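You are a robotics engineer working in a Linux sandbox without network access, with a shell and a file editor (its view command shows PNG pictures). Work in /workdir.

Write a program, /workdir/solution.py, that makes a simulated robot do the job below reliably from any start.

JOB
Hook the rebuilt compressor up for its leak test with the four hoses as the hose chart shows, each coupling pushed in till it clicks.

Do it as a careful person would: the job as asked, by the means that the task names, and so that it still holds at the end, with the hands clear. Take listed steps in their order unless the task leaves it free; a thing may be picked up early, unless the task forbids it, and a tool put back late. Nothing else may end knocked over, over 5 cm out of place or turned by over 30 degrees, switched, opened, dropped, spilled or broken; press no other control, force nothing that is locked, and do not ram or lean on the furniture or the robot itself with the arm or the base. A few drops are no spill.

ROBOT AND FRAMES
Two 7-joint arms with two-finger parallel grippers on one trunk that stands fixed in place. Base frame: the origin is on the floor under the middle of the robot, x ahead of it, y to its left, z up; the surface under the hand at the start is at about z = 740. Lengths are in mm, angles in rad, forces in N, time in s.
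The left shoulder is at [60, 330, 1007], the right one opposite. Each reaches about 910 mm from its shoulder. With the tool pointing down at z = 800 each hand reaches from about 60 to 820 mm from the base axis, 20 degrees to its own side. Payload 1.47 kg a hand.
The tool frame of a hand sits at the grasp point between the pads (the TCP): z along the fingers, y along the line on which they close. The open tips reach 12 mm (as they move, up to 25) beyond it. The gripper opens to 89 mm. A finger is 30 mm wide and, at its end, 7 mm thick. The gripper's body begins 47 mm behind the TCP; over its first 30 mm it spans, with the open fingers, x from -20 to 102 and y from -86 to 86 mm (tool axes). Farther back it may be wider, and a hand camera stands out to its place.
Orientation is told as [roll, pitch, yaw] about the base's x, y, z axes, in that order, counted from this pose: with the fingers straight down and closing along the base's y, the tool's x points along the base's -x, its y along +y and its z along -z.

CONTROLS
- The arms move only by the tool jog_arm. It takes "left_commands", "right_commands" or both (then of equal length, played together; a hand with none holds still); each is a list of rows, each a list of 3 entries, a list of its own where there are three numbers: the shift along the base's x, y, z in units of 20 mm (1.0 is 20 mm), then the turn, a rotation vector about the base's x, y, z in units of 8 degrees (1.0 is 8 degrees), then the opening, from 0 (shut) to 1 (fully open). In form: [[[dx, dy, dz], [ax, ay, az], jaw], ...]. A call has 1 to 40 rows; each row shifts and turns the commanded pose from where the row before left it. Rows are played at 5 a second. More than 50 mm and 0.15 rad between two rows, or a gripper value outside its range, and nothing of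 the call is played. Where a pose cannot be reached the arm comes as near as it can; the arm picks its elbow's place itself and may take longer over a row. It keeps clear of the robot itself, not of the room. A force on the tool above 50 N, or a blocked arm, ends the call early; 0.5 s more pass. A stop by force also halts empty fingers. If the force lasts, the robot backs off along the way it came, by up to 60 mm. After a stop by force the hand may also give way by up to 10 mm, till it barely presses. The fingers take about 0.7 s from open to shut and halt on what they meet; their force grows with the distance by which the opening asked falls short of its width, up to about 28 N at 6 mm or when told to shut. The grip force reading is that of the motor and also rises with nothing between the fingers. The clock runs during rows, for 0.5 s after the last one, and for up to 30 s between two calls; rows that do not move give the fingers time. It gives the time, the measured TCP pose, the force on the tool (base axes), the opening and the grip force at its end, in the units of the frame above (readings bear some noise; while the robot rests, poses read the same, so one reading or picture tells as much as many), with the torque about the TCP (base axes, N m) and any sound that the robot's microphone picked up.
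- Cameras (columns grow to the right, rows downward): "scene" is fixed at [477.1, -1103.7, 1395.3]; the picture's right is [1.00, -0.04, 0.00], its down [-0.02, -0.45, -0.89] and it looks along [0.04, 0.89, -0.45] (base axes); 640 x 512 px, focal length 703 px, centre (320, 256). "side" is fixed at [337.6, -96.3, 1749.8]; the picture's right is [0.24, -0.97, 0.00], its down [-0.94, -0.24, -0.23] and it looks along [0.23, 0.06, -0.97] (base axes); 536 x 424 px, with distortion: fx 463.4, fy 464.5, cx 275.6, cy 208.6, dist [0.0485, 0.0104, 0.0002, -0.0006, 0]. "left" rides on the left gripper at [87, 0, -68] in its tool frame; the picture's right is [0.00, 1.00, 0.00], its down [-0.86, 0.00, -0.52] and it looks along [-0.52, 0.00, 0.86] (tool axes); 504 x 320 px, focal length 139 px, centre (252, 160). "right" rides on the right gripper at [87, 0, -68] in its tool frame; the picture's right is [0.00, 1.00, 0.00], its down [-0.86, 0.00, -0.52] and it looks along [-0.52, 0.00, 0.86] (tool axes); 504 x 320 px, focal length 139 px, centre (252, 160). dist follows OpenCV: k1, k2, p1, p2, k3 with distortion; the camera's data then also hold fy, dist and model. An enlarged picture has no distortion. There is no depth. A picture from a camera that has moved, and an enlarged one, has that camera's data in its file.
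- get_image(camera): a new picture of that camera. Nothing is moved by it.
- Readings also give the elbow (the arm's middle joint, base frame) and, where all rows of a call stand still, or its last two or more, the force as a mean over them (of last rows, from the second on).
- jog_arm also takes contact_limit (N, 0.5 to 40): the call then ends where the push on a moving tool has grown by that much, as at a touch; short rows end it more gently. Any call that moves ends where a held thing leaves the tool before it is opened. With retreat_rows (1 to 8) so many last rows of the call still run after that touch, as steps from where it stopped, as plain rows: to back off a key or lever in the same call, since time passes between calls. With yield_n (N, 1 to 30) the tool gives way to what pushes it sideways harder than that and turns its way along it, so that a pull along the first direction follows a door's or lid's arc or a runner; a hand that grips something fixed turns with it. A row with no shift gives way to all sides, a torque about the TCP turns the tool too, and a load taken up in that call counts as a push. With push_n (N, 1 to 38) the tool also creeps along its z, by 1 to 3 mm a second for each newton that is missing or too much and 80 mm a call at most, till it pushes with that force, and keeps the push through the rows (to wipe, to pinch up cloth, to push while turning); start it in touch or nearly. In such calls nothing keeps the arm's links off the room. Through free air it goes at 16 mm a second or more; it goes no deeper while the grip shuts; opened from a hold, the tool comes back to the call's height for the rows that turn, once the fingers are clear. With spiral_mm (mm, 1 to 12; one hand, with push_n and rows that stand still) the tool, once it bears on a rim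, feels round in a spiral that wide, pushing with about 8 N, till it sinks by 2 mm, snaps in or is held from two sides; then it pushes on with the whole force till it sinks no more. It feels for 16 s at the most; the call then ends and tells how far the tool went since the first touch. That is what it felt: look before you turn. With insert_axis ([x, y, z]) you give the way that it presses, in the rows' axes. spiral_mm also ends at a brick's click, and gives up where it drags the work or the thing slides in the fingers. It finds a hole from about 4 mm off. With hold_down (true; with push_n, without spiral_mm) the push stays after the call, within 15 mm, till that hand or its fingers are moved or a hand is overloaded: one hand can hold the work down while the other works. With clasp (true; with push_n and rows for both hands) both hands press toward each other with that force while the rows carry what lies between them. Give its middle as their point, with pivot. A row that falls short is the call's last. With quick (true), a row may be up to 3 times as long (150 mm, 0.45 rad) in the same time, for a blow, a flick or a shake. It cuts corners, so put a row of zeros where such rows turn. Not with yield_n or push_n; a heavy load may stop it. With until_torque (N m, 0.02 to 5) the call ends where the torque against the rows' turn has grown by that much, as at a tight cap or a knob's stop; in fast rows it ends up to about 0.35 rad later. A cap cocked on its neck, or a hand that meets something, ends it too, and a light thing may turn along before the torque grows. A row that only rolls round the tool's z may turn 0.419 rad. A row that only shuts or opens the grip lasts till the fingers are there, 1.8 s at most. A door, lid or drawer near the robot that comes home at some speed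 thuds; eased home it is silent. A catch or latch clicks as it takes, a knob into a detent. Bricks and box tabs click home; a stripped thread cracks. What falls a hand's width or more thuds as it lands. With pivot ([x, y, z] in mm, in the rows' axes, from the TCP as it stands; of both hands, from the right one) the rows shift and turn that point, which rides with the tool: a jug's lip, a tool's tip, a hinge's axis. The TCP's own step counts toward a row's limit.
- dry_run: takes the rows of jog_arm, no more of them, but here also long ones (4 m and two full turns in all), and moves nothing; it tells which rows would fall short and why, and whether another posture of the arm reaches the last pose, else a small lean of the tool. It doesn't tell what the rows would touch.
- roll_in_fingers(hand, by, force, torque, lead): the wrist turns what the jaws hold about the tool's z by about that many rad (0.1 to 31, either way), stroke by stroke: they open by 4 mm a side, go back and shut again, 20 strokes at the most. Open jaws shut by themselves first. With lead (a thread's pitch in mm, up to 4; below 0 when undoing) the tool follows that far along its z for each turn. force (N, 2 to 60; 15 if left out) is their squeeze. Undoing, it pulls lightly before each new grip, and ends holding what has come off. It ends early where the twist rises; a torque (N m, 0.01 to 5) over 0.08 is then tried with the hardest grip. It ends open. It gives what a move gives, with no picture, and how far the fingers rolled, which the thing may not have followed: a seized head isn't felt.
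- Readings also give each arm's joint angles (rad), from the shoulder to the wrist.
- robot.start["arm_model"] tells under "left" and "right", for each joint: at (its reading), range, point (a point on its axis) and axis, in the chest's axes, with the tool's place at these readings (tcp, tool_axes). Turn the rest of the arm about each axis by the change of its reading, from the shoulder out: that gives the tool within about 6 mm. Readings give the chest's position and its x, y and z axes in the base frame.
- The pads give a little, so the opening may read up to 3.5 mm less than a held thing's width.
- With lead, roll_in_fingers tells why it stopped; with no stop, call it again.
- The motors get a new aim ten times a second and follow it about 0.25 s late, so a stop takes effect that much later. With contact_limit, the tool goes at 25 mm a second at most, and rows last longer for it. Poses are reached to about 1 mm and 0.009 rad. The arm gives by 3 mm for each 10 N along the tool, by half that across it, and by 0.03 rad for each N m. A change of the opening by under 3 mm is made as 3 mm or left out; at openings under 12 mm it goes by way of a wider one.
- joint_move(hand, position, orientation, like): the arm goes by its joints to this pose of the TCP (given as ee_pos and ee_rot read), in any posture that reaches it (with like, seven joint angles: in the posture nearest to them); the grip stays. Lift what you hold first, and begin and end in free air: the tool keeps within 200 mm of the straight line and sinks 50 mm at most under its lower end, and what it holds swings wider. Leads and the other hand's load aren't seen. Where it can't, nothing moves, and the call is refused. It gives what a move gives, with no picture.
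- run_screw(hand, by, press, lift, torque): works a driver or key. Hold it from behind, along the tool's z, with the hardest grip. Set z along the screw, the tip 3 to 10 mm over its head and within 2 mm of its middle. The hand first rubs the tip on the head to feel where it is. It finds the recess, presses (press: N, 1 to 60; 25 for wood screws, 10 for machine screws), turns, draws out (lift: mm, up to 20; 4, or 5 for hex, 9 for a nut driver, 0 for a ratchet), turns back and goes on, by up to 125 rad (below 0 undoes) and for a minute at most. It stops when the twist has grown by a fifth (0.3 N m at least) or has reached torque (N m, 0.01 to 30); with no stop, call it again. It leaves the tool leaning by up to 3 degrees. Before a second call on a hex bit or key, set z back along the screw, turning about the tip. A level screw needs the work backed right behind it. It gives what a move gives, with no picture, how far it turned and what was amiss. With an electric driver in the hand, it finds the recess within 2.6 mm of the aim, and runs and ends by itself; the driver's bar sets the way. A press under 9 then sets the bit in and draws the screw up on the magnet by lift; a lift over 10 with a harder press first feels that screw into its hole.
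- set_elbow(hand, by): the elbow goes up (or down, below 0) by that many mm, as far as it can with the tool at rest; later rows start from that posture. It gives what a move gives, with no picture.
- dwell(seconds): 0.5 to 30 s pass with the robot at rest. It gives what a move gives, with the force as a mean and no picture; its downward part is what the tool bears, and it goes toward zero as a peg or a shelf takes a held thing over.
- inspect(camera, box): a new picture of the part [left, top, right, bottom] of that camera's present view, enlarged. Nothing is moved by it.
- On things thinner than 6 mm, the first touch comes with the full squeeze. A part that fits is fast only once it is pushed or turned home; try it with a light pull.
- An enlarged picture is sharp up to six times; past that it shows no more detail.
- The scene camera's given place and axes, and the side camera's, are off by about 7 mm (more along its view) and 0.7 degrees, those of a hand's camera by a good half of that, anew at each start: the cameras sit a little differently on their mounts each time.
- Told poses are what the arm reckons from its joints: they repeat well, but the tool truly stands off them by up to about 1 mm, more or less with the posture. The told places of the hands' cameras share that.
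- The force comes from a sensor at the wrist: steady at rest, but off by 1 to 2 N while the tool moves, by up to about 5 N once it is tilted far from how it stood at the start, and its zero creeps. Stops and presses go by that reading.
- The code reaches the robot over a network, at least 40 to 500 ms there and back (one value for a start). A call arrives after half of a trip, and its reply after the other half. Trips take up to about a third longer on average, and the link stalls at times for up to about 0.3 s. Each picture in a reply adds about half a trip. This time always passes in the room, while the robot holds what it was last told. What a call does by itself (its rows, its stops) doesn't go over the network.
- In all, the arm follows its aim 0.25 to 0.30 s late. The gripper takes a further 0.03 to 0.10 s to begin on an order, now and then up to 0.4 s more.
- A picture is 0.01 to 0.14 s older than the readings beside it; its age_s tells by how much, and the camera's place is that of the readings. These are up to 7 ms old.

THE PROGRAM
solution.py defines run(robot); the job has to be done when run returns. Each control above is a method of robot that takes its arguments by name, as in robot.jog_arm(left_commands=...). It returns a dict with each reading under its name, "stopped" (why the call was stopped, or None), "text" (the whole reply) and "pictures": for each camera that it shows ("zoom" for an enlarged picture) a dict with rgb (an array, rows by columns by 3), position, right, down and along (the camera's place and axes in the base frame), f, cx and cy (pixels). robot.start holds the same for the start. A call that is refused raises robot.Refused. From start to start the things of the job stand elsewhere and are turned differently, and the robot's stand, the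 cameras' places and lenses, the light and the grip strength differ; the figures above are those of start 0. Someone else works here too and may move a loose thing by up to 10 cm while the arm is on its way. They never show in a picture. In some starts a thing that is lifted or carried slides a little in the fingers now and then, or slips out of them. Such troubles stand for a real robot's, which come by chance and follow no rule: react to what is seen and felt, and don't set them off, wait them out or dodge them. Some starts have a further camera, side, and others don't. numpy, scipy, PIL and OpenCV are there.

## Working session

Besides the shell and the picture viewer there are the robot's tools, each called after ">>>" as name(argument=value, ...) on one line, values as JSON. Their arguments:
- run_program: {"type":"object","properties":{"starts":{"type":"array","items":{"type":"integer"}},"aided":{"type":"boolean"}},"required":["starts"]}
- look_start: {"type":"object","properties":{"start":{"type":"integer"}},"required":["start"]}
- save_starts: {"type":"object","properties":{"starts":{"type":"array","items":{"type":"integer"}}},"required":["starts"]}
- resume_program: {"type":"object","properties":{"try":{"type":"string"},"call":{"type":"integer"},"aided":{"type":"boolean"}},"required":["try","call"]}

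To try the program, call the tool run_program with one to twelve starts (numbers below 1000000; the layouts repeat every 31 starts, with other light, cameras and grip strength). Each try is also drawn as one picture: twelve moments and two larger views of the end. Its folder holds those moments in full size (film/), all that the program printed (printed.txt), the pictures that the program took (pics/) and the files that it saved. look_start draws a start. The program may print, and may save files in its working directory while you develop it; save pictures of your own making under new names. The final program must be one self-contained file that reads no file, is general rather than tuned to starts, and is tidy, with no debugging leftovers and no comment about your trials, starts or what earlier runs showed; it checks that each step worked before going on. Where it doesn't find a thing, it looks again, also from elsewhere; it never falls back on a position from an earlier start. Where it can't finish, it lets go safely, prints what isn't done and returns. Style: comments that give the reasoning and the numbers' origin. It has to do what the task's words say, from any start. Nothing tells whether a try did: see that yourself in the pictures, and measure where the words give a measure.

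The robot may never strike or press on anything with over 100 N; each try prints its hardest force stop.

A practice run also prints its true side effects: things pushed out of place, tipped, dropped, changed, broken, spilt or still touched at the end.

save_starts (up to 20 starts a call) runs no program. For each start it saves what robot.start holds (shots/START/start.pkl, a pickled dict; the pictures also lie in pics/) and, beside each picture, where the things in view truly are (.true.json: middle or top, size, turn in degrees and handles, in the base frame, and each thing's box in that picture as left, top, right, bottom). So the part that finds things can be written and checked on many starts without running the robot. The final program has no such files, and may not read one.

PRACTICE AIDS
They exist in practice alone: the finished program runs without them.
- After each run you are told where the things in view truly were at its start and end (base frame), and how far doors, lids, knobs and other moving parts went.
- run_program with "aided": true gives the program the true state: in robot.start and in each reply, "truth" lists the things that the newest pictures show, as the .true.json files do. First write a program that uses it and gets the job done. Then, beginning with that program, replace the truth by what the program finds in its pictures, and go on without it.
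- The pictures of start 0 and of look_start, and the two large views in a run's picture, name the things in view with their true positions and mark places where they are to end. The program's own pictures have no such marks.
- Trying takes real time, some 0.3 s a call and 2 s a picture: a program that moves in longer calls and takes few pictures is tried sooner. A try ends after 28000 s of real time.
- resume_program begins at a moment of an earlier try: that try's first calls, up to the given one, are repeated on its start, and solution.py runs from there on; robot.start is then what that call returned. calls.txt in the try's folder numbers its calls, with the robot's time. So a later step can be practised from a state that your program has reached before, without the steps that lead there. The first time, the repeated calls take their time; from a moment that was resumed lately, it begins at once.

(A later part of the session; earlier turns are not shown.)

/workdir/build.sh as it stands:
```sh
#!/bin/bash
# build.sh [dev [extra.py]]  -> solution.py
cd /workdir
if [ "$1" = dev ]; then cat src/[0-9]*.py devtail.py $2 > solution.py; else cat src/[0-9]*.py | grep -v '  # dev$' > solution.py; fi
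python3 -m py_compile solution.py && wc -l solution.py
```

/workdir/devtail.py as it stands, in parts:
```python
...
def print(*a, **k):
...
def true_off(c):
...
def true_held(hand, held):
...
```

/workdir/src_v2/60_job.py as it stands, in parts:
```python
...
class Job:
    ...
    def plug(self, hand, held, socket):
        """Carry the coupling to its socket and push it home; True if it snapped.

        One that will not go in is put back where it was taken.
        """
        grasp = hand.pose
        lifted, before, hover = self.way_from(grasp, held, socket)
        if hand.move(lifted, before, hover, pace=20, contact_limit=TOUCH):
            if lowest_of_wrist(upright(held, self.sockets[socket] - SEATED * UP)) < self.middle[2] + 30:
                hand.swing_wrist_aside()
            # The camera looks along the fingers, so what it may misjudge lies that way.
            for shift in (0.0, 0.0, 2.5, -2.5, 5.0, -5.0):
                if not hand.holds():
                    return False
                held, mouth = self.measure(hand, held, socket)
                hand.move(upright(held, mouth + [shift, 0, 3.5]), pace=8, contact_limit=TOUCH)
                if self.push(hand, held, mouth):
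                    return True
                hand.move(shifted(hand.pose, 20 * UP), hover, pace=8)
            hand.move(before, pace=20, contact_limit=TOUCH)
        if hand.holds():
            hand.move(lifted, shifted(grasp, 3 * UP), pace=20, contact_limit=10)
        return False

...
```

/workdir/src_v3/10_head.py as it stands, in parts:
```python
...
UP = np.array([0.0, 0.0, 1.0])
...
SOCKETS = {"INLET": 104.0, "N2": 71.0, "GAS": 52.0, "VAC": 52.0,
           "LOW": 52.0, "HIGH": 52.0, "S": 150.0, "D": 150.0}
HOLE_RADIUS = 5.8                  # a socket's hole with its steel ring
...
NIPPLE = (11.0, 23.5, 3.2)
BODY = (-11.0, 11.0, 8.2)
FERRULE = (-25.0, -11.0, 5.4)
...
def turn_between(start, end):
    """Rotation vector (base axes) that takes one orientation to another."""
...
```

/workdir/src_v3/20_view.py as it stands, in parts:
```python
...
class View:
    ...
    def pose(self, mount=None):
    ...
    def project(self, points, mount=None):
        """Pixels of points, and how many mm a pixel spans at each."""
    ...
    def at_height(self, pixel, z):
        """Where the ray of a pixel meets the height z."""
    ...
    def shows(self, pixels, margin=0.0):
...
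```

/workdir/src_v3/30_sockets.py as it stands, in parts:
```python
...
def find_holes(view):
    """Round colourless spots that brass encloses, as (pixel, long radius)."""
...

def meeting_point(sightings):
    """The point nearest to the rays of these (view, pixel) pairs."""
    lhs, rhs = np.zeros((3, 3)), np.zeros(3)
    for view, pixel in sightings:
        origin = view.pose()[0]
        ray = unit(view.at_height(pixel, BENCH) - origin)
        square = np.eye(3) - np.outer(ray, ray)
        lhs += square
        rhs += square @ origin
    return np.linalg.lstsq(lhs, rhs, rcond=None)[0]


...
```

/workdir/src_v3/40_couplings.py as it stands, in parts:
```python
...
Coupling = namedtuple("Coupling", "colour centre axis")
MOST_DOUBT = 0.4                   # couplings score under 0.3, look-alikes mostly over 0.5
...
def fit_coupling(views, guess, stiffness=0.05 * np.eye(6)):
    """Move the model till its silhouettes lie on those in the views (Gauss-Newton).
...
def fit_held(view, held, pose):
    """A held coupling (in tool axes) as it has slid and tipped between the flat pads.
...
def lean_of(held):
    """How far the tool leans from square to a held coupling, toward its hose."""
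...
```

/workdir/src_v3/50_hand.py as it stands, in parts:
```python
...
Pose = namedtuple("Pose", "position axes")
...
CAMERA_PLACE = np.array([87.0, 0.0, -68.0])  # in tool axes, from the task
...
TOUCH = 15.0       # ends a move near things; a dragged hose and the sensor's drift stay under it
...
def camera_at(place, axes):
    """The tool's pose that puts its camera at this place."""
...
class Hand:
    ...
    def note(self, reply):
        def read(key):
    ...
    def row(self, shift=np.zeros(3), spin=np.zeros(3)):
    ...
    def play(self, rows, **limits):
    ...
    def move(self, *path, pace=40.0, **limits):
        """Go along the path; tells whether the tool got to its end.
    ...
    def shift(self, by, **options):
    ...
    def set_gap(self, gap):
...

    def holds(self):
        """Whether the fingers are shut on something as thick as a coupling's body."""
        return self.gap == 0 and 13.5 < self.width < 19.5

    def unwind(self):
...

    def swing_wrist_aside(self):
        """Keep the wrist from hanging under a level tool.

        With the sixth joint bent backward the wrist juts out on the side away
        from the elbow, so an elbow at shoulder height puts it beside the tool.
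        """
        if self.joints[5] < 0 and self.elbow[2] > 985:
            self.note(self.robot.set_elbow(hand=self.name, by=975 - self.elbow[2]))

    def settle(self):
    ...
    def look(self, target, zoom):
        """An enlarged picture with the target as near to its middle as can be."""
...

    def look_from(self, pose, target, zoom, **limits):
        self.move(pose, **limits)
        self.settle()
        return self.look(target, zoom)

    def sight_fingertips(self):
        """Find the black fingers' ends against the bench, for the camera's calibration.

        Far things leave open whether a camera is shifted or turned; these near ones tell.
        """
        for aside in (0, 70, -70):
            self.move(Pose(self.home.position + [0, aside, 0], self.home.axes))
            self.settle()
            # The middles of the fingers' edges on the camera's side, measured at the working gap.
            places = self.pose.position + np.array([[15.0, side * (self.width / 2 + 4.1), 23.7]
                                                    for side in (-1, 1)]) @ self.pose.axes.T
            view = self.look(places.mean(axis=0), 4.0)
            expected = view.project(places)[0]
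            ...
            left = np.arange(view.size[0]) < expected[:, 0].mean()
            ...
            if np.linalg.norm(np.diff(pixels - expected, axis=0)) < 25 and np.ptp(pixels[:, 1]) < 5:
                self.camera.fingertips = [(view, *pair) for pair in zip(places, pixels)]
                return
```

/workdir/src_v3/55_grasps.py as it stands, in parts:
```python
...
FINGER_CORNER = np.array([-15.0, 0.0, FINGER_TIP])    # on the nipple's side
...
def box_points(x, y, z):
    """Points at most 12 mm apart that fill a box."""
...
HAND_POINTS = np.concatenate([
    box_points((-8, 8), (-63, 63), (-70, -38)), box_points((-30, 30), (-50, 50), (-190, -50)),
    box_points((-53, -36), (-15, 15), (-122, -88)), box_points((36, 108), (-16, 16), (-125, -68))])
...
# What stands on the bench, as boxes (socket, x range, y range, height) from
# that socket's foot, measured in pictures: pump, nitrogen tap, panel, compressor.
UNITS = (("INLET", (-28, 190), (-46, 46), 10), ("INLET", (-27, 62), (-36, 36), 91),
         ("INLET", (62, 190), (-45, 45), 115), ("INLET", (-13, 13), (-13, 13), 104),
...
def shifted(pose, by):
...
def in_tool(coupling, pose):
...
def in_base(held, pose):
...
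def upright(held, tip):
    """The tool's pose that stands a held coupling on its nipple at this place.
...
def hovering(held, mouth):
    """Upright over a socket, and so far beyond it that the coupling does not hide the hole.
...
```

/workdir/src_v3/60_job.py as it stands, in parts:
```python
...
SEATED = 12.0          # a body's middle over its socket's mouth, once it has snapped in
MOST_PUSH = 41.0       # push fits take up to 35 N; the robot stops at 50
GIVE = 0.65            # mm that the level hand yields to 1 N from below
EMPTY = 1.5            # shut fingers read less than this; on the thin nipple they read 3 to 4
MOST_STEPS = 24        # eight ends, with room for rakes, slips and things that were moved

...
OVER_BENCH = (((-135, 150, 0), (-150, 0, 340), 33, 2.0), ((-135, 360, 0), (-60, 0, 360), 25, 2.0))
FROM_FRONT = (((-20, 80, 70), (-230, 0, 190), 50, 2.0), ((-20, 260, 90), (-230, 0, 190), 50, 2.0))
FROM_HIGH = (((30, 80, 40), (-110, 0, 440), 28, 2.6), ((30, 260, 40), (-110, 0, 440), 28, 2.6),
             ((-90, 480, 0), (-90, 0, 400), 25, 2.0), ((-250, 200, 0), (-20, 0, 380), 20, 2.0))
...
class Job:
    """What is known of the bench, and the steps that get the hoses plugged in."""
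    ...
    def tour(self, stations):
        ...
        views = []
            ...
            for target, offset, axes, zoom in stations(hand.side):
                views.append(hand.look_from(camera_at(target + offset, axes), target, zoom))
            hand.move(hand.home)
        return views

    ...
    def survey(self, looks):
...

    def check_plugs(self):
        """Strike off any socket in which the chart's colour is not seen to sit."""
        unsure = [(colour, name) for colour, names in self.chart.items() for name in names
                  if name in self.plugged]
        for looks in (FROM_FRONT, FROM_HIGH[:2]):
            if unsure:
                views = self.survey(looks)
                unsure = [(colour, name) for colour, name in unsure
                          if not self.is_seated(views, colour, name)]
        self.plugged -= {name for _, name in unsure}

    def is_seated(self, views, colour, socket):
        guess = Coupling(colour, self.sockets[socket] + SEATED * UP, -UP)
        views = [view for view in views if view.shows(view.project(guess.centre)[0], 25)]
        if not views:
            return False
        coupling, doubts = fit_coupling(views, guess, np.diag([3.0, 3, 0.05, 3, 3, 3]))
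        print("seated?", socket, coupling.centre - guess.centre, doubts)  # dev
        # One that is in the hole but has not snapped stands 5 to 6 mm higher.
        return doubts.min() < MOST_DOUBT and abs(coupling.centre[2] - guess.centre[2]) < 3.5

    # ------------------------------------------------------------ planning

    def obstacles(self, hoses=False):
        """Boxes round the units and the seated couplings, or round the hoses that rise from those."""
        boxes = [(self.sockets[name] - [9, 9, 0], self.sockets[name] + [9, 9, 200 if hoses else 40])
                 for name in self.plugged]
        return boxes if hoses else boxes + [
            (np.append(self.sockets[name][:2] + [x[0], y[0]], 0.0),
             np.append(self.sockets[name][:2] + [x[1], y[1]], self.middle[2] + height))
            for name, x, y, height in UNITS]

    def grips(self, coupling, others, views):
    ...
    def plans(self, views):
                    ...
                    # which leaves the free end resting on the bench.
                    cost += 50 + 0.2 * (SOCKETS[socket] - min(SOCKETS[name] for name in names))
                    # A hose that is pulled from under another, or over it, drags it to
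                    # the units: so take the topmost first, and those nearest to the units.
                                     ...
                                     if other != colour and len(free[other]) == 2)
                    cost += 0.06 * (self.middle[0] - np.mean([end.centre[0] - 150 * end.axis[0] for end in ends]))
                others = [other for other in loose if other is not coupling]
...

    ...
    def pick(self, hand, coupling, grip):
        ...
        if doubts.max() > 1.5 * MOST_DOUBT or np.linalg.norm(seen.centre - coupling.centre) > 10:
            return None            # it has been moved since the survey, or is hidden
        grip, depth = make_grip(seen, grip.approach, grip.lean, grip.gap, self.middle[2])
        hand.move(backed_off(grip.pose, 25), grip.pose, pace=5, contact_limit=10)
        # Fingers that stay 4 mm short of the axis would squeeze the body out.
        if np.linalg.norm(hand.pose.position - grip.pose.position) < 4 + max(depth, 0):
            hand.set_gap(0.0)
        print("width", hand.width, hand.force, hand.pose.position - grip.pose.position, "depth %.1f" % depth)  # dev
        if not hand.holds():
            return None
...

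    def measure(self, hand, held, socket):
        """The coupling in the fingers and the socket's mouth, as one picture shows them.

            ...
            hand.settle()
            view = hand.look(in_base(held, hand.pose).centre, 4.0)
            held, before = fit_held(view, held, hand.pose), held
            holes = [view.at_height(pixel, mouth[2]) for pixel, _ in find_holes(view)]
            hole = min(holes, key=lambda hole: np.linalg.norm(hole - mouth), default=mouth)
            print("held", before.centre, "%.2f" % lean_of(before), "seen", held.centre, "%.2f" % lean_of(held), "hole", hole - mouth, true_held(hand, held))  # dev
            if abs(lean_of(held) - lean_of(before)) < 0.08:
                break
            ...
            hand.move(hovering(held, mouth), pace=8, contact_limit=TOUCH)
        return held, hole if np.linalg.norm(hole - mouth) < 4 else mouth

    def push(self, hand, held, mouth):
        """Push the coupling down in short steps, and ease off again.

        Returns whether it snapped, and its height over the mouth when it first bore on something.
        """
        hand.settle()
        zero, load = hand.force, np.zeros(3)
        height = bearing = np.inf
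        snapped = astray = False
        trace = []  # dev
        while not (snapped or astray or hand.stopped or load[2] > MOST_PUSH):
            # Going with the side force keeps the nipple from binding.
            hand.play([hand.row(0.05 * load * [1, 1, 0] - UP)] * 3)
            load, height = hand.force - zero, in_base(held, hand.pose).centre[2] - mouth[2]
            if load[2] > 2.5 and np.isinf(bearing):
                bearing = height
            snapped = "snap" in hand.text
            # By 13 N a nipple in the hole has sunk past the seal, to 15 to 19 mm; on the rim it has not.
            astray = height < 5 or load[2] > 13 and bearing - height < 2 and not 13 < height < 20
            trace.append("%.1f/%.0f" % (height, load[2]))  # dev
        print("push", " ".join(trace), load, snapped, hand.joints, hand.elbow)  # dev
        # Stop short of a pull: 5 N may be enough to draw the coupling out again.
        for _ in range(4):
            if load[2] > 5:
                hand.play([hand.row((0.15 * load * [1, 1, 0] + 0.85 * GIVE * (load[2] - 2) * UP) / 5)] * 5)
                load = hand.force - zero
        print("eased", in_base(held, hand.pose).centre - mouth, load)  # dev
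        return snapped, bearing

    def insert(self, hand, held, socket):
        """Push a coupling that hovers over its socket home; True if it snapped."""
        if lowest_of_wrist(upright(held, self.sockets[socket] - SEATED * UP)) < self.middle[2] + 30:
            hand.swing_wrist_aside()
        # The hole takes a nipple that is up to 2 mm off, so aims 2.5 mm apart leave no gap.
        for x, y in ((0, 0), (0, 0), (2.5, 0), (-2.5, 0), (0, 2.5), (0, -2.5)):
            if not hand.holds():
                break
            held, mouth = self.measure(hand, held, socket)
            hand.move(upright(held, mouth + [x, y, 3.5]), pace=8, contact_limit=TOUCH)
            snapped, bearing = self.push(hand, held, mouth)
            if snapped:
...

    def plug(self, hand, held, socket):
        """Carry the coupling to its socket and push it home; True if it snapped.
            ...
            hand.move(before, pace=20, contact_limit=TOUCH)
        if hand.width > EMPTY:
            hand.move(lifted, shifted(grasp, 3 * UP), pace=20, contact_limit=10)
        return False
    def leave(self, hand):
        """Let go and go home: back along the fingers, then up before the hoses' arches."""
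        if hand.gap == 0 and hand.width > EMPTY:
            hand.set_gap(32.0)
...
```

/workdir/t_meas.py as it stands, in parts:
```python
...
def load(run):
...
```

```bash
cd /workdir && for r in $(ls runs | grep '^016_start' | grep -v png); do echo -n "$r "; python3 - $r <<'E'
import sys,re,numpy as np
np.set_printoptions(suppress=True,precision=1,linewidth=200)
T=open('/workdir/runs/%s/trace.txt'%sys.argv[1]).read().split('\n')
S=[eval(l[l.index('{'):]) for l in T if "'VAC': [" in l and "{'" in l and 'yellow' not in l][-1]
H={"INLET": 104.0, "N2": 71.0, "GAS": 52.0, "VAC": 52.0,"LOW": 52.0, "HIGH": 52.0, "S": 150.0, "D": 150.0}
print('bench %.1f'%np.mean([S[k][2]-H[k] for k in S]))
for tag in (' pick ',' held '):
  out=[]
  for l in T:
    m=re.search(r'ERR \[([^\]]*)\]',l)
    if tag in l and m: out.append(np.array(m[1].split(),float))
  out=np.array(out); print('   ',tag,'x',out[:,0],'z',out[:,2])
E
done
```

```text
016_start10 bench 741.0
     pick  x [ 1.1 -1.7 -1.2  0.7  0.6 -0.1 -0.8  0.2] z [ 1.1  0.9  0.4 -0.   0.7 -0.3  0.2  0.8]
     held  x [-0.8 -0.4 -1.2 -0.7  0.6 -0.1 -0.9 -0.2  0.4] z [ 2.6  0.8  1.   0.9  0.6  1.5 -0.7  0.3  0.6]
016_start11 bench 740.5
     pick  x [ 1.9 -0.3  0.6  0.   0.6  2.1  0.2 -0.2 -0.3  0.3] z [ 0.8  2.3  2.   2.1  1.9  1.4  2.4  1.6  1.7 -0. ]
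     held  x [-0.3 -1.2 -1.1 -1.  -0.8 -1.1 -0.5 -1.9  0.1 -0.1  0.5 -1.4 -1.4 -0.3 -1.  -1.3  0.5  0.2] z [ 1.4  2.4  6.   6.3  6.6  5.8  1.9  3.1  0.7  1.6 -0.7  2.1  1.6  0.9  1.6  1.4  0.2  0.9]
016_start12 bench 739.1
     pick  x [ 0.1 -0.3 -0.1 -0.   0.3 -1.   0.2  0.2 -1.8 -0.8 -1.1] z [-1.  -1.  -0.6 -0.4 -0.3 -0.8 -0.8  1.4  0.2 -0.5  0.1]
     held  x [ 0.3  0.2  1.6 -0.7  0.5  0.3  0.8  1. ] z [ 0.6 -0.8 -2.4  0.6 -0.4 -0.8 -1.1  2. ]
016_start13 bench 740.3
     pick  x [ 1.3 -0.7  0.8 -0.1  0.7 -0.8 -0.5  0.4] z [-0.6  1.9  0.9 -0.6 -0.2  1.9  1.6 -0.7]
     held  x [ 0.1 -0.3 -0.5 -0.2 -0.6  0.  -0.8 -0. ] z [-0.1  0.9  0.3 -1.3 -0.1  0.8  1.1 -1.3]
016_start14 bench 740.8
     pick  x [ 0.7 -0.1 -0.  -0.1  0.7  0.1 -1.1  0.3  0.6] z [-0.2  0.8  0.2  0.   0.7  0.5 -0.6 -0.6 -0.8]
     held  x [ 0.5  0.2 -0.7 -1.1  0.7  1.4 -0.3  0.9] z [-1.2  1.5 -0.4 -0.8  1.2 -0.3 -0.2 -1.2]
016_start2 bench 740.2
     pick  x [-0.7 -0.9 -0.8 -1.3 -0.4 -0.5 -0.1 -1.1] z [-0.7  0.5 -0.4  0.6  0.3  0.4 -0.1  0.6]
     held  x [-0.3 -0.  -0.2 -0.1 -0.8 -0.5  0.7 -1.1] z [0.  2.1 0.5 0.2 0.6 0.3 0.4 1.2]
016_start3 bench 740.5
     pick  x [ 0.7 -0.5 -0.3  0.6  1.  -0.6  0.3 -0.9  0.6  0.3] z [ 1.4 -1.4 -1.8 -1.2 -0.3  2.8 -0.1  0.5  0.5 -1.5]
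     held  x [-0.  -0.2 -0.5 -1.7 -0.6 -0.8  0.6 -0.1] z [ 1.6 -1.4 -0.4  2.5 -0.1  1.4  0.1 -1.3]
016_start4 bench 740.2
     pick  x [ 0.1  0.6  0.7 -0.1  0.2  0.  -0.4 -0.3 -2.5 -1.5 -1.8 -2.1 -1.5] z [0.6 1.2 0.5 0.  1.5 0.1 2.9 2.3 1.  0.8 1.8 0.9 1.7]
     held  x [-0.7 -1.  -0.1  0.3  0.1 -0.1 -1.3 -1.1 -1.  -1.7] z [ 0.5  1.6 -0.  -0.4  1.3  0.1  1.8  2.3  1.7  1.6]
016_start5 bench 739.5
     pick  x [-0.5 -1.  -0.5 -0.6 -1.  -0.1 -0.9 -1.   0.8] z [-0.9 -0.9 -0.9 -0.3 -0.9 -0.5 -0.8 -0.7 -0.4]
     held  x [-0.9 -0.2 -1.4 -0.1 -0.3  1.5 -0.6  1.3] z [ 0.5 -1.2  0.2 -1.6 -1.   0.  -0.6  0. ]
016_start7 bench 740.0
     pick  x [-1.3  0.2 -0.3  0.5 -0.1  0.2 -0.3 -0.9] z [ 0.4  2.2 -0.5  0.9  0.2  1.5  0.1 -0.1]
     held  x [-1.9  0.7 -1.2 -1.2 -0.9  0.3 -1.6 -0.4] z [2.2 2.6 0.8 1.3 1.1 2.1 1.1 0.3]
016_start8 bench 739.9
     pick  x [-1.4  0.7  1.3  1.2 -0.7 -1.   1.   0.7 -1.2 -2.3 -1.5] z [ 0.7  0.4 -0.4 -0.5  2.1  0.7 -0.4 -0.4  1.7  0.7  0.9]
     held  x [-0.1 -0.   0.2 -0.4 -0.8 -0.   0.1 -0.9 -1.3] z [ 0.2  0.1 -0.3  2.1  0.1  0.3 -0.2  1.6  1.2]
016_start9 bench 740.1
     pick  x [-0.3  0.6 -0.4  0.2 -0.8 -0.9  0.5  0.1 -0.9] z [-1.   0.1 -0.1 -1.3  0.8  1.7 -0.9 -1.   0.5]
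     held  x [-0.4  0.6  0.3  0.2 -0.3 -0.8 -0.6 -0.1] z [-0.1 -0.3 -0.2 -0.8 -0.8  2.   0.7 -0.3]
```

View /workdir/start0/pics/000_scene.png

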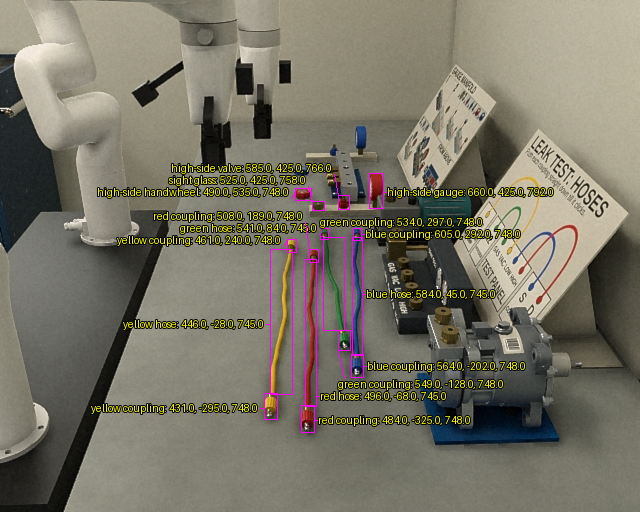

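```bash
cd /workdir && python3 - <<'E'
import json,glob
for s in (0,3,6,8,27):
    T=json.load(open(glob.glob(f'shots/{s}/pics/*scene.true.json')[0]))
    T=T if isinstance(T,list) else T.get('things',T)
    print(s,[(t['name'],[round(v) for v in t.get('centre',t.get('top',[]))],t.get('size'),t.get('turn',t.get('yaw'))) for t in T if 'coupling' not in t['name'] and 'hose' not in t['name']])
E
```

```text
0 [('sight glass', [525, 425, 758], [28.0, 28.0, 22.0], -90.0), ('high-side valve', [585, 425, 766], [22.0, 25.0, 42.0], -90.0), ('high-side gauge', [660, 425, 792], [63.0, 26.0, 92.0], -90.0), ('high-side handwheel', [490, 535, 748], [38.0, 38.0, 16.0], 90.0)]
3 []
6 []
8 [('sight glass', [575, 525, 758], [28.0, 28.0, 22.0], -90.0), ('high-side valve', [635, 525, 766], [22.0, 25.0, 42.0], -90.0), ('high-side gauge', [710, 525, 792], [63.0, 26.0, 92.0], -90.0), ('high-side handwheel', [540, 635, 748], [38.0, 38.0, 16.0], 90.0)]
27 [('sight glass', [525, 475, 758], [28.0, 28.0, 22.0], -90.0)]
```

```bash
cd /workdir && python3 - <<'E'
import re
def sub(path, old, new):
    s=open(path).read()
    assert s.count(old)==1,(path,old,s.count(old))
    open(path,'w').write(s.replace(old,new))

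H='src/50_hand.py'
sub(H,'''    def swing_wrist_aside(self):
        """Keep the wrist from hanging under a level tool.

        With the sixth joint bent backward the wrist juts out on the side away
        from the elbow, so an elbow at shoulder height puts it beside the tool.
        """
        if self.joints[5] < 0 and self.elbow[2] > 985:
            self.note(self.robot.set_elbow(hand=self.name, by=975 - self.elbow[2]))
''','''    def wrist_bottom(self):
        """The height of the wrist housing's underside while the fingers close level."""
        return (self.pose.position + self.pose.axes @ [-76 * np.cos(self.joints[6]), 0, -247])[2] - 78

    def set_elbow(self, height):
        self.note(self.robot.set_elbow(hand=self.name, by=height - self.elbow[2]))

    def lift_wrist(self, height):
        """Swing the elbow till the wrist clears this height, or as nearly as it will.

        The wrist juts out on one side of the tool and swings round it with the
        elbow.  From a high elbow it hangs lowest, and is beside the tool by the
        time that the elbow is down at the shoulder.
        """
        if self.wrist_bottom() < height and self.joints[5] < 0 and self.elbow[2] > 985:
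            self.set_elbow(975)
        for step in (-20, 20):
            gain = np.inf
            while gain > 1 and self.wrist_bottom() < height:
                elbow, before = self.elbow[2], self.wrist_bottom()
                self.set_elbow(elbow + step)
                gain = self.wrist_bottom() - before
                print("elbow %.0f -> %.0f wrist %.0f -> %.0f" % (elbow, self.elbow[2], before, self.wrist_bottom()), self.joints)  # dev
                if gain < -1:
                    self.set_elbow(elbow)
''')
sub(H,'''        for aside in (0, 70, -70):
            self.move(Pose(self.home.position + [0, aside, 0], self.home.axes))
''','''        for inward in (90, 160, 0):
            self.move(Pose(self.home.position - [0, inward * self.side, 0], self.home.axes))
''')
sub(H,'''                self.camera.fingertips = [(view, *pair) for pair in zip(places, pixels)]
                return
''','''                self.camera.fingertips = [(view, *pair) for pair in zip(places, pixels)]
                break
        self.move(self.home)
''')
sub(H,'''    def look_from(self, pose, target, zoom, **limits):''','''    def look_from(self, pose, target, zoom, **limits):''')

G='src/55_grasps.py'
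sub(G,'box_points((-8, 8), (-63, 63), (-70, -38))','box_points((-10, 10), (-65, 65), (-70, -36))')
sub(G,'''# that socket's foot, measured in pictures: pump, nitrogen tap, panel, compressor.
UNITS = (("INLET", (-28, 190), (-46, 46), 10),''','''# that socket's foot, measured in pictures: the gauge manifold with its rack of
# parts, the pump, the nitrogen tap, the panel and the compressor.
UNITS = (("INLET", (-200, 0), (170, 420), 60), ("INLET", (-175, 20), (120, 160), 47),
         ("INLET", (-47, 17), (125, 155), 97),
         ("INLET", (-28, 190), (-46, 46), 10),''')

J='src/60_job.py'
sub(J,'''    def check_plugs(self):
        """Strike off any socket in which the chart's colour is not seen to sit."""
        unsure = [(colour, name) for colour, names in self.chart.items() for name in names
                  if name in self.plugged]
        for looks in (FROM_FRONT, FROM_HIGH[:2]):
            if unsure:
                views = self.survey(looks)
                unsure = [(colour, name) for colour, name in unsure
                          if not self.is_seated(views, colour, name)]
        self.plugged -= {name for _, name in unsure}

    def is_seated(self, views, colour, socket):
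        guess = Coupling(colour, self.sockets[socket] + SEATED * UP, -UP)
        views = [view for view in views if view.shows(view.project(guess.centre)[0], 25)]
        if not views:
            return False
        coupling, doubts = fit_coupling(views, guess, np.diag([3.0, 3, 0.05, 3, 3, 3]))
        print("seated?", socket, coupling.centre - guess.centre, doubts)  # dev
        # One that is in the hole but has not snapped stands 5 to 6 mm higher.
        return doubts.min() < MOST_DOUBT and abs(coupling.centre[2] - guess.centre[2]) < 3.5
''','''    def check_plugs(self):
        """Strike off the sockets whose couplings have come out again.

        Where hoses hide a coupling from every look, its click has to do.
        """
        unsure = {name: colour for colour, names in self.chart.items() for name in names}
        for looks in (FROM_FRONT, FROM_ASIDE):
            views = self.survey(looks) if unsure else []
            for name, colour in list(unsure.items()):
                seated = self.is_seated(views, colour, name)
                if seated is not None:
                    del unsure[name]
                if seated is False:
                    self.plugged.remove(name)

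    def is_seated(self, views, colour, socket):
        """Whether a coupling of this colour is home in the socket; None if the views do not tell."""
        mouth = self.sockets[socket]
        guess = Coupling(colour, mouth + SEATED * UP, -UP)
        views = [view for view in views if view.shows(view.project(guess.centre)[0], 25)]
        if any(hole_near(view, mouth) is not None for view in views):
            print("empty", socket)  # dev
            return False
        if views:
            coupling, doubts = fit_coupling(views, guess, np.diag([3.0, 3, 0.05, 3, 3, 3]))
            rise = coupling.centre[2] - guess.centre[2]
            print("seated?", socket, coupling.centre - guess.centre, doubts)  # dev
            # Seated ones read -4 to +1 mm; one that has not snapped stands 5 mm higher.
            if doubts.min() < 1.5 * MOST_DOUBT and rise > -4:
                return bool(rise < 2.5)
        return None
''')
sub(J,'''FROM_FRONT = (((-20, 80, 70), (-230, 0, 190), 50, 2.0), ((-20, 260, 90), (-230, 0, 190), 50, 2.0))
''','''FROM_FRONT = (((-20, 80, 70), (-230, 0, 190), 55, 2.0), ((-20, 280, 120), (-230, 0, 160), 60, 2.0))
FROM_ASIDE = (((-20, 40, 70), (-230, 120, 190), 55, 2.0), ((-20, 280, 120), (-230, -100, 160), 60, 2.0))
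''')
sub(J,'''                    cost += 50 + 0.2 * (SOCKETS[socket] - min(SOCKETS[name] for name in names))
''','''                    cost += 50 + 0.4 * max(0.0, SOCKETS[socket] - min(SOCKETS[name] for name in names) - 20)
                    cost += 5 * (not left)
''')
sub(J,'cost += 0.06 * (self.middle[0]','cost += 0.12 * (self.middle[0]')
sub(J,'''            return None            # it has been moved since the survey, or is hidden
''','''            return None            # it has been moved since the survey, or is hidden
        # Where it lies flat on the bench, that tells its distance better than the pictures do.
        rise = self.middle[2] + BODY[2] - seen.centre[2]
        if abs(rise) < 3.5 and abs(seen.axis[2]) < 0.15 and grip.approach[2] < -0.7:
            ray = seen.centre - views[-1].pose()[0]
            seen = seen._replace(centre=seen.centre + ray * rise / ray[2])
            print("flat %.1f" % rise, true_off(seen))  # dev
''')
sub(J,'''            view = hand.look(in_base(held, hand.pose).centre, 4.0)
            held, before = fit_held(view, held, hand.pose), held
            holes = [view.at_height(pixel, mouth[2]) for pixel, _ in find_holes(view)]
            hole = min(holes, key=lambda hole: np.linalg.norm(hole - mouth), default=mouth)
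            print("held", before.centre, "%.2f" % lean_of(before), "seen", held.centre, "%.2f" % lean_of(held), "hole", hole - mouth, true_held(hand, held))  # dev
''','''            view = hand.look(in_base(held, hand.pose).centre - 16 * UP, 4.0)
            held, before = fit_held(view, held, hand.pose), held
            hole = hole_near(view, mouth)
            print("held", before.centre, "%.2f" % lean_of(before), "seen", held.centre, "%.2f" % lean_of(held), "hole", hole if hole is None else hole - mouth, true_held(hand, held))  # dev
''')
sub(J,'return held, hole if np.linalg.norm(hole - mouth) < 4 else mouth','return held, mouth if hole is None else hole')

s=open(J).read()
a=s.index('    def push(self'); b=s.index('    def plug(self')
s=s[:a]+'''    def push(self, hand, held, mouth):
        """Push the coupling down in short steps, and ease off again.

        Returns "snapped", "stuck" (in the hole) or "astray", and the coupling's
        height over the mouth when it first bore on something.
        """
        hand.settle()
        axes, zero = hand.pose.axes, hand.force
        load, bent, bearing, result = np.zeros(3), np.zeros(3), np.inf, None
        trace = []  # dev
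        while not result:
            # Going with the side force, and turning against the wrist's sag, keeps the nipple from binding.
            spin = turn_between(hand.pose.axes, axes)
            hand.play([hand.row(0.05 * load * [1, 1, 0] - UP, spin / 3)] * 3)
            load, bent = hand.force - zero, bent + spin
            height = in_base(held, hand.pose).centre[2] - mouth[2]
            if load[2] > 2.5 and np.isinf(bearing):
                bearing = height
            if "snap" in hand.text:
                result = "snapped"
            elif hand.stopped or load[2] > MOST_PUSH or height < 3:
                result = "stuck" if np.isfinite(bearing) else "astray"
            # By 13 N a nipple in the hole has sunk past the seal, to 15 to 19 mm; on the rim it has not.
            elif load[2] > 13 and bearing - height < 2 and not 13 < height < 20:
                result = "astray"
            trace.append("%.1f/%.0f" % (height, load[2]))  # dev
        print("push", " ".join(trace), load, result == "snapped", result, "bent", np.degrees(bent), "wrist %.0f" % hand.wrist_bottom(), hand.joints, hand.elbow)  # dev
        # Stop short of a pull: 5 N may be enough to draw the coupling out again.
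        for _ in range(4):
            if load[2] > 5:
                share = 0.85 * (1 - 2 / load[2])
                hand.play([hand.row(share * load * [0.2, 0.2, GIVE] / 5, -share * bent / 5)] * 5)
                load, bent = hand.force - zero, (1 - share) * bent
        print("eased", in_base(held, hand.pose).centre - mouth, load, np.degrees(turn_between(hand.pose.axes, axes)))  # dev
        return result, bearing

    def push_by_shoulder(self, hand, held, mouth):
        """Take a stuck coupling by its ferrule and push again; True if it snapped.

        The pads slide on the body at about 36 N, which the stiffest catch may
        ask for.  On the ferrule they come to bear on the body's shoulder.
        """
        stuck = Coupling(held.colour, mouth + (SEATED + CATCH) * UP, -UP)
        corner = hand.pose.position + hand.pose.axes @ FINGER_CORNER
        hand.set_gap(21.0)
        if not hand.shift((stuck.centre[2] - BODY[0] + 2.5 - corner[2]) * UP, pace=5, contact_limit=10):
            return False
        hand.set_gap(0.0)
        print("shoulder width", hand.width, hand.force)  # dev
        return 7 < hand.width < 13 and self.push(hand, in_tool(stuck, hand.pose), mouth)[0] == "snapped"

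    def insert(self, hand, held, socket):
        """Push a coupling that hovers over its socket home; True if it snapped."""
        # From here to the click the wrist comes down by 42 mm.
        hand.lift_wrist(self.middle[2] + 42 + 25)
        if hand.wrist_bottom() < self.middle[2] + 42 + 3:
            print("wrist too low", hand.wrist_bottom())  # dev
            return False
        # The hole takes a nipple that is up to 2 mm off, so aims 2.5 mm apart leave no gap.
        for x, y in ((0, 0), (0, 0), (2.5, 0), (-2.5, 0), (0, 2.5), (0, -2.5)):
            if not hand.holds():
                break
            held, mouth = self.measure(hand, held, socket)
            hand.move(upright(held, mouth + [x, y, 3.5]), pace=8, contact_limit=TOUCH)
            result, bearing = self.push(hand, held, mouth)
            if result != "astray":
                return result == "snapped" or self.push_by_shoulder(hand, held, mouth)
            # The touch on the rim tells what the picture cannot: the distance from the camera.
            if abs(bearing - NIPPLE[1]) < 8:
                ray = held.centre - CAMERA_PLACE
                held = held._replace(centre=held.centre + ray * (NIPPLE[1] - bearing) / (hand.pose.axes[2] @ ray))
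            hand.move(shifted(hand.pose, 20 * UP), hovering(held, mouth), pace=8)
        return False

'''+s[b:]
open(J,'w').write(s)
sub(J,'''MOST_PUSH = 41.0 ''','''CATCH = 5.0            # it stands so much higher while it bears on the catch
MOST_PUSH = 41.0 ''')

S='src/30_sockets.py'
sub(S,'''def meeting_point(sightings):''','''def hole_near(view, mouth):
    """Where the view shows the open hole of the socket with this mouth, or None."""
    holes = [view.at_height(pixel, mouth[2]) for pixel, radius in find_holes(view)
             if 0.65 < radius * view.project(mouth)[1] / HOLE_RADIUS < 1.45]
    return next((hole for hole in holes if np.linalg.norm(hole - mouth) < 4), None)


def meeting_point(sightings):''')
E
./build.sh dev
```

```text
1309 solution.py
```

```bash
cd /workdir && python3 - <<'E'
def sub(path, old, new):
    s=open(path).read()
    assert s.count(old)==1,(path,old,s.count(old))
    open(path,'w').write(s.replace(old,new))
J='src/60_job.py'; H='src/50_hand.py'
sub(J,'EMPTY = 1.5            # shut fingers read less than this; on the thin nipple they read 3 to 4\n','')
sub(H,'''    def holds(self):
        """Whether the fingers are shut on something as thick as a coupling's body."""
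        return self.gap == 0 and 13.5 < self.width < 19.5
''','''    def holds(self, part=None):
        """Whether the fingers are shut on this part of a coupling, or on anything at all.

        The pads give, so they read up to 3.5 mm less than what they hold.
        """
        return self.gap == 0 and (self.width > 1.5 if part is None else abs(self.width - 2 * part[2]) < 3)
''')
sub(J,'''        if not hand.holds():
            return None''','''        if not hand.holds(BODY):
            return None''')
sub(J,'''            if not hand.holds():
                break''','''            if not hand.holds(BODY):
                break''')
sub(J,'return 7 < hand.width < 13 and self.push','return hand.holds(FERRULE) and self.push')
sub(J,'        if hand.width > EMPTY:\n','        if hand.holds():\n')
sub(J,'if hand.gap == 0 and hand.width > EMPTY:','if hand.holds():')
sub(J,'''                views.append(hand.look_from(camera_at(target + offset, axes), target, zoom))
''','''                pose = camera_at(target + offset, axes)
                # Hoses that are plugged in arch up into the lower looks.
                hand.wary |= bool(self.plugged) and pose.position[2] < self.middle[2] + 210
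                views.append(hand.look_from(pose, target, zoom))
''')
E
cat > x_shoulder.py <<'E'

_push = Job.push
def _forced(self, hand, held, mouth):
    global MOST_PUSH
    force = int(hand.robot.start['left_ee_pos'][0]) % 3 == 0
    MOST_PUSH = 17 if force and hand.width > 13.5 else 41
    return _push(self, hand, held, mouth)
Job.push = _forced
E
./build.sh dev x_shoulder.py; python3 - <<'E'
import pickle
for s in range(31):
    st=pickle.load(open('/workdir/shots/%d/start.pkl'%s,'rb')); print(s,int(st['left_ee_pos'][0])%3==0,end='; ')
E
```

```text
1322 solution.py
0 True; 1 False; 2 False; 3 True; 4 True; 5 True; 6 True; 7 False; 8 True; 9 True; 10 True; 11 True; 12 True; 13 False; 14 True; 15 True; 16 False; 17 True; 18 True; 19 True; 20 False; 21 True; 22 True; 23 False; 24 False; 25 False; 26 False; 27 True; 28 True; 29 True; 30 False; 
```

```bash
cd /workdir && python3 - <<'E'
import pickle
v=[round(pickle.load(open('/workdir/shots/%d/start.pkl'%s,'rb'))['left_ee_pos'][0]) for s in (15,17,18)]
s=open('x_shoulder.py').read().replace("int(hand.robot.start['left_ee_pos'][0]) % 3 == 0","round(hand.robot.start['left_ee_pos'][0]) in %s"%v)
open('x_shoulder.py','w').write(s); print(v,[round(pickle.load(open('/workdir/shots/%d/start.pkl'%s,'rb'))['left_ee_pos'][0]) for s in (0,1,3,6,16,19,20,27,29)])
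E
./build.sh dev x_shoulder.py
```

```text
[436, 457, 364] [414, 407, 403, 357, 420, 415, 416, 406, 382]
1322 solution.py
```

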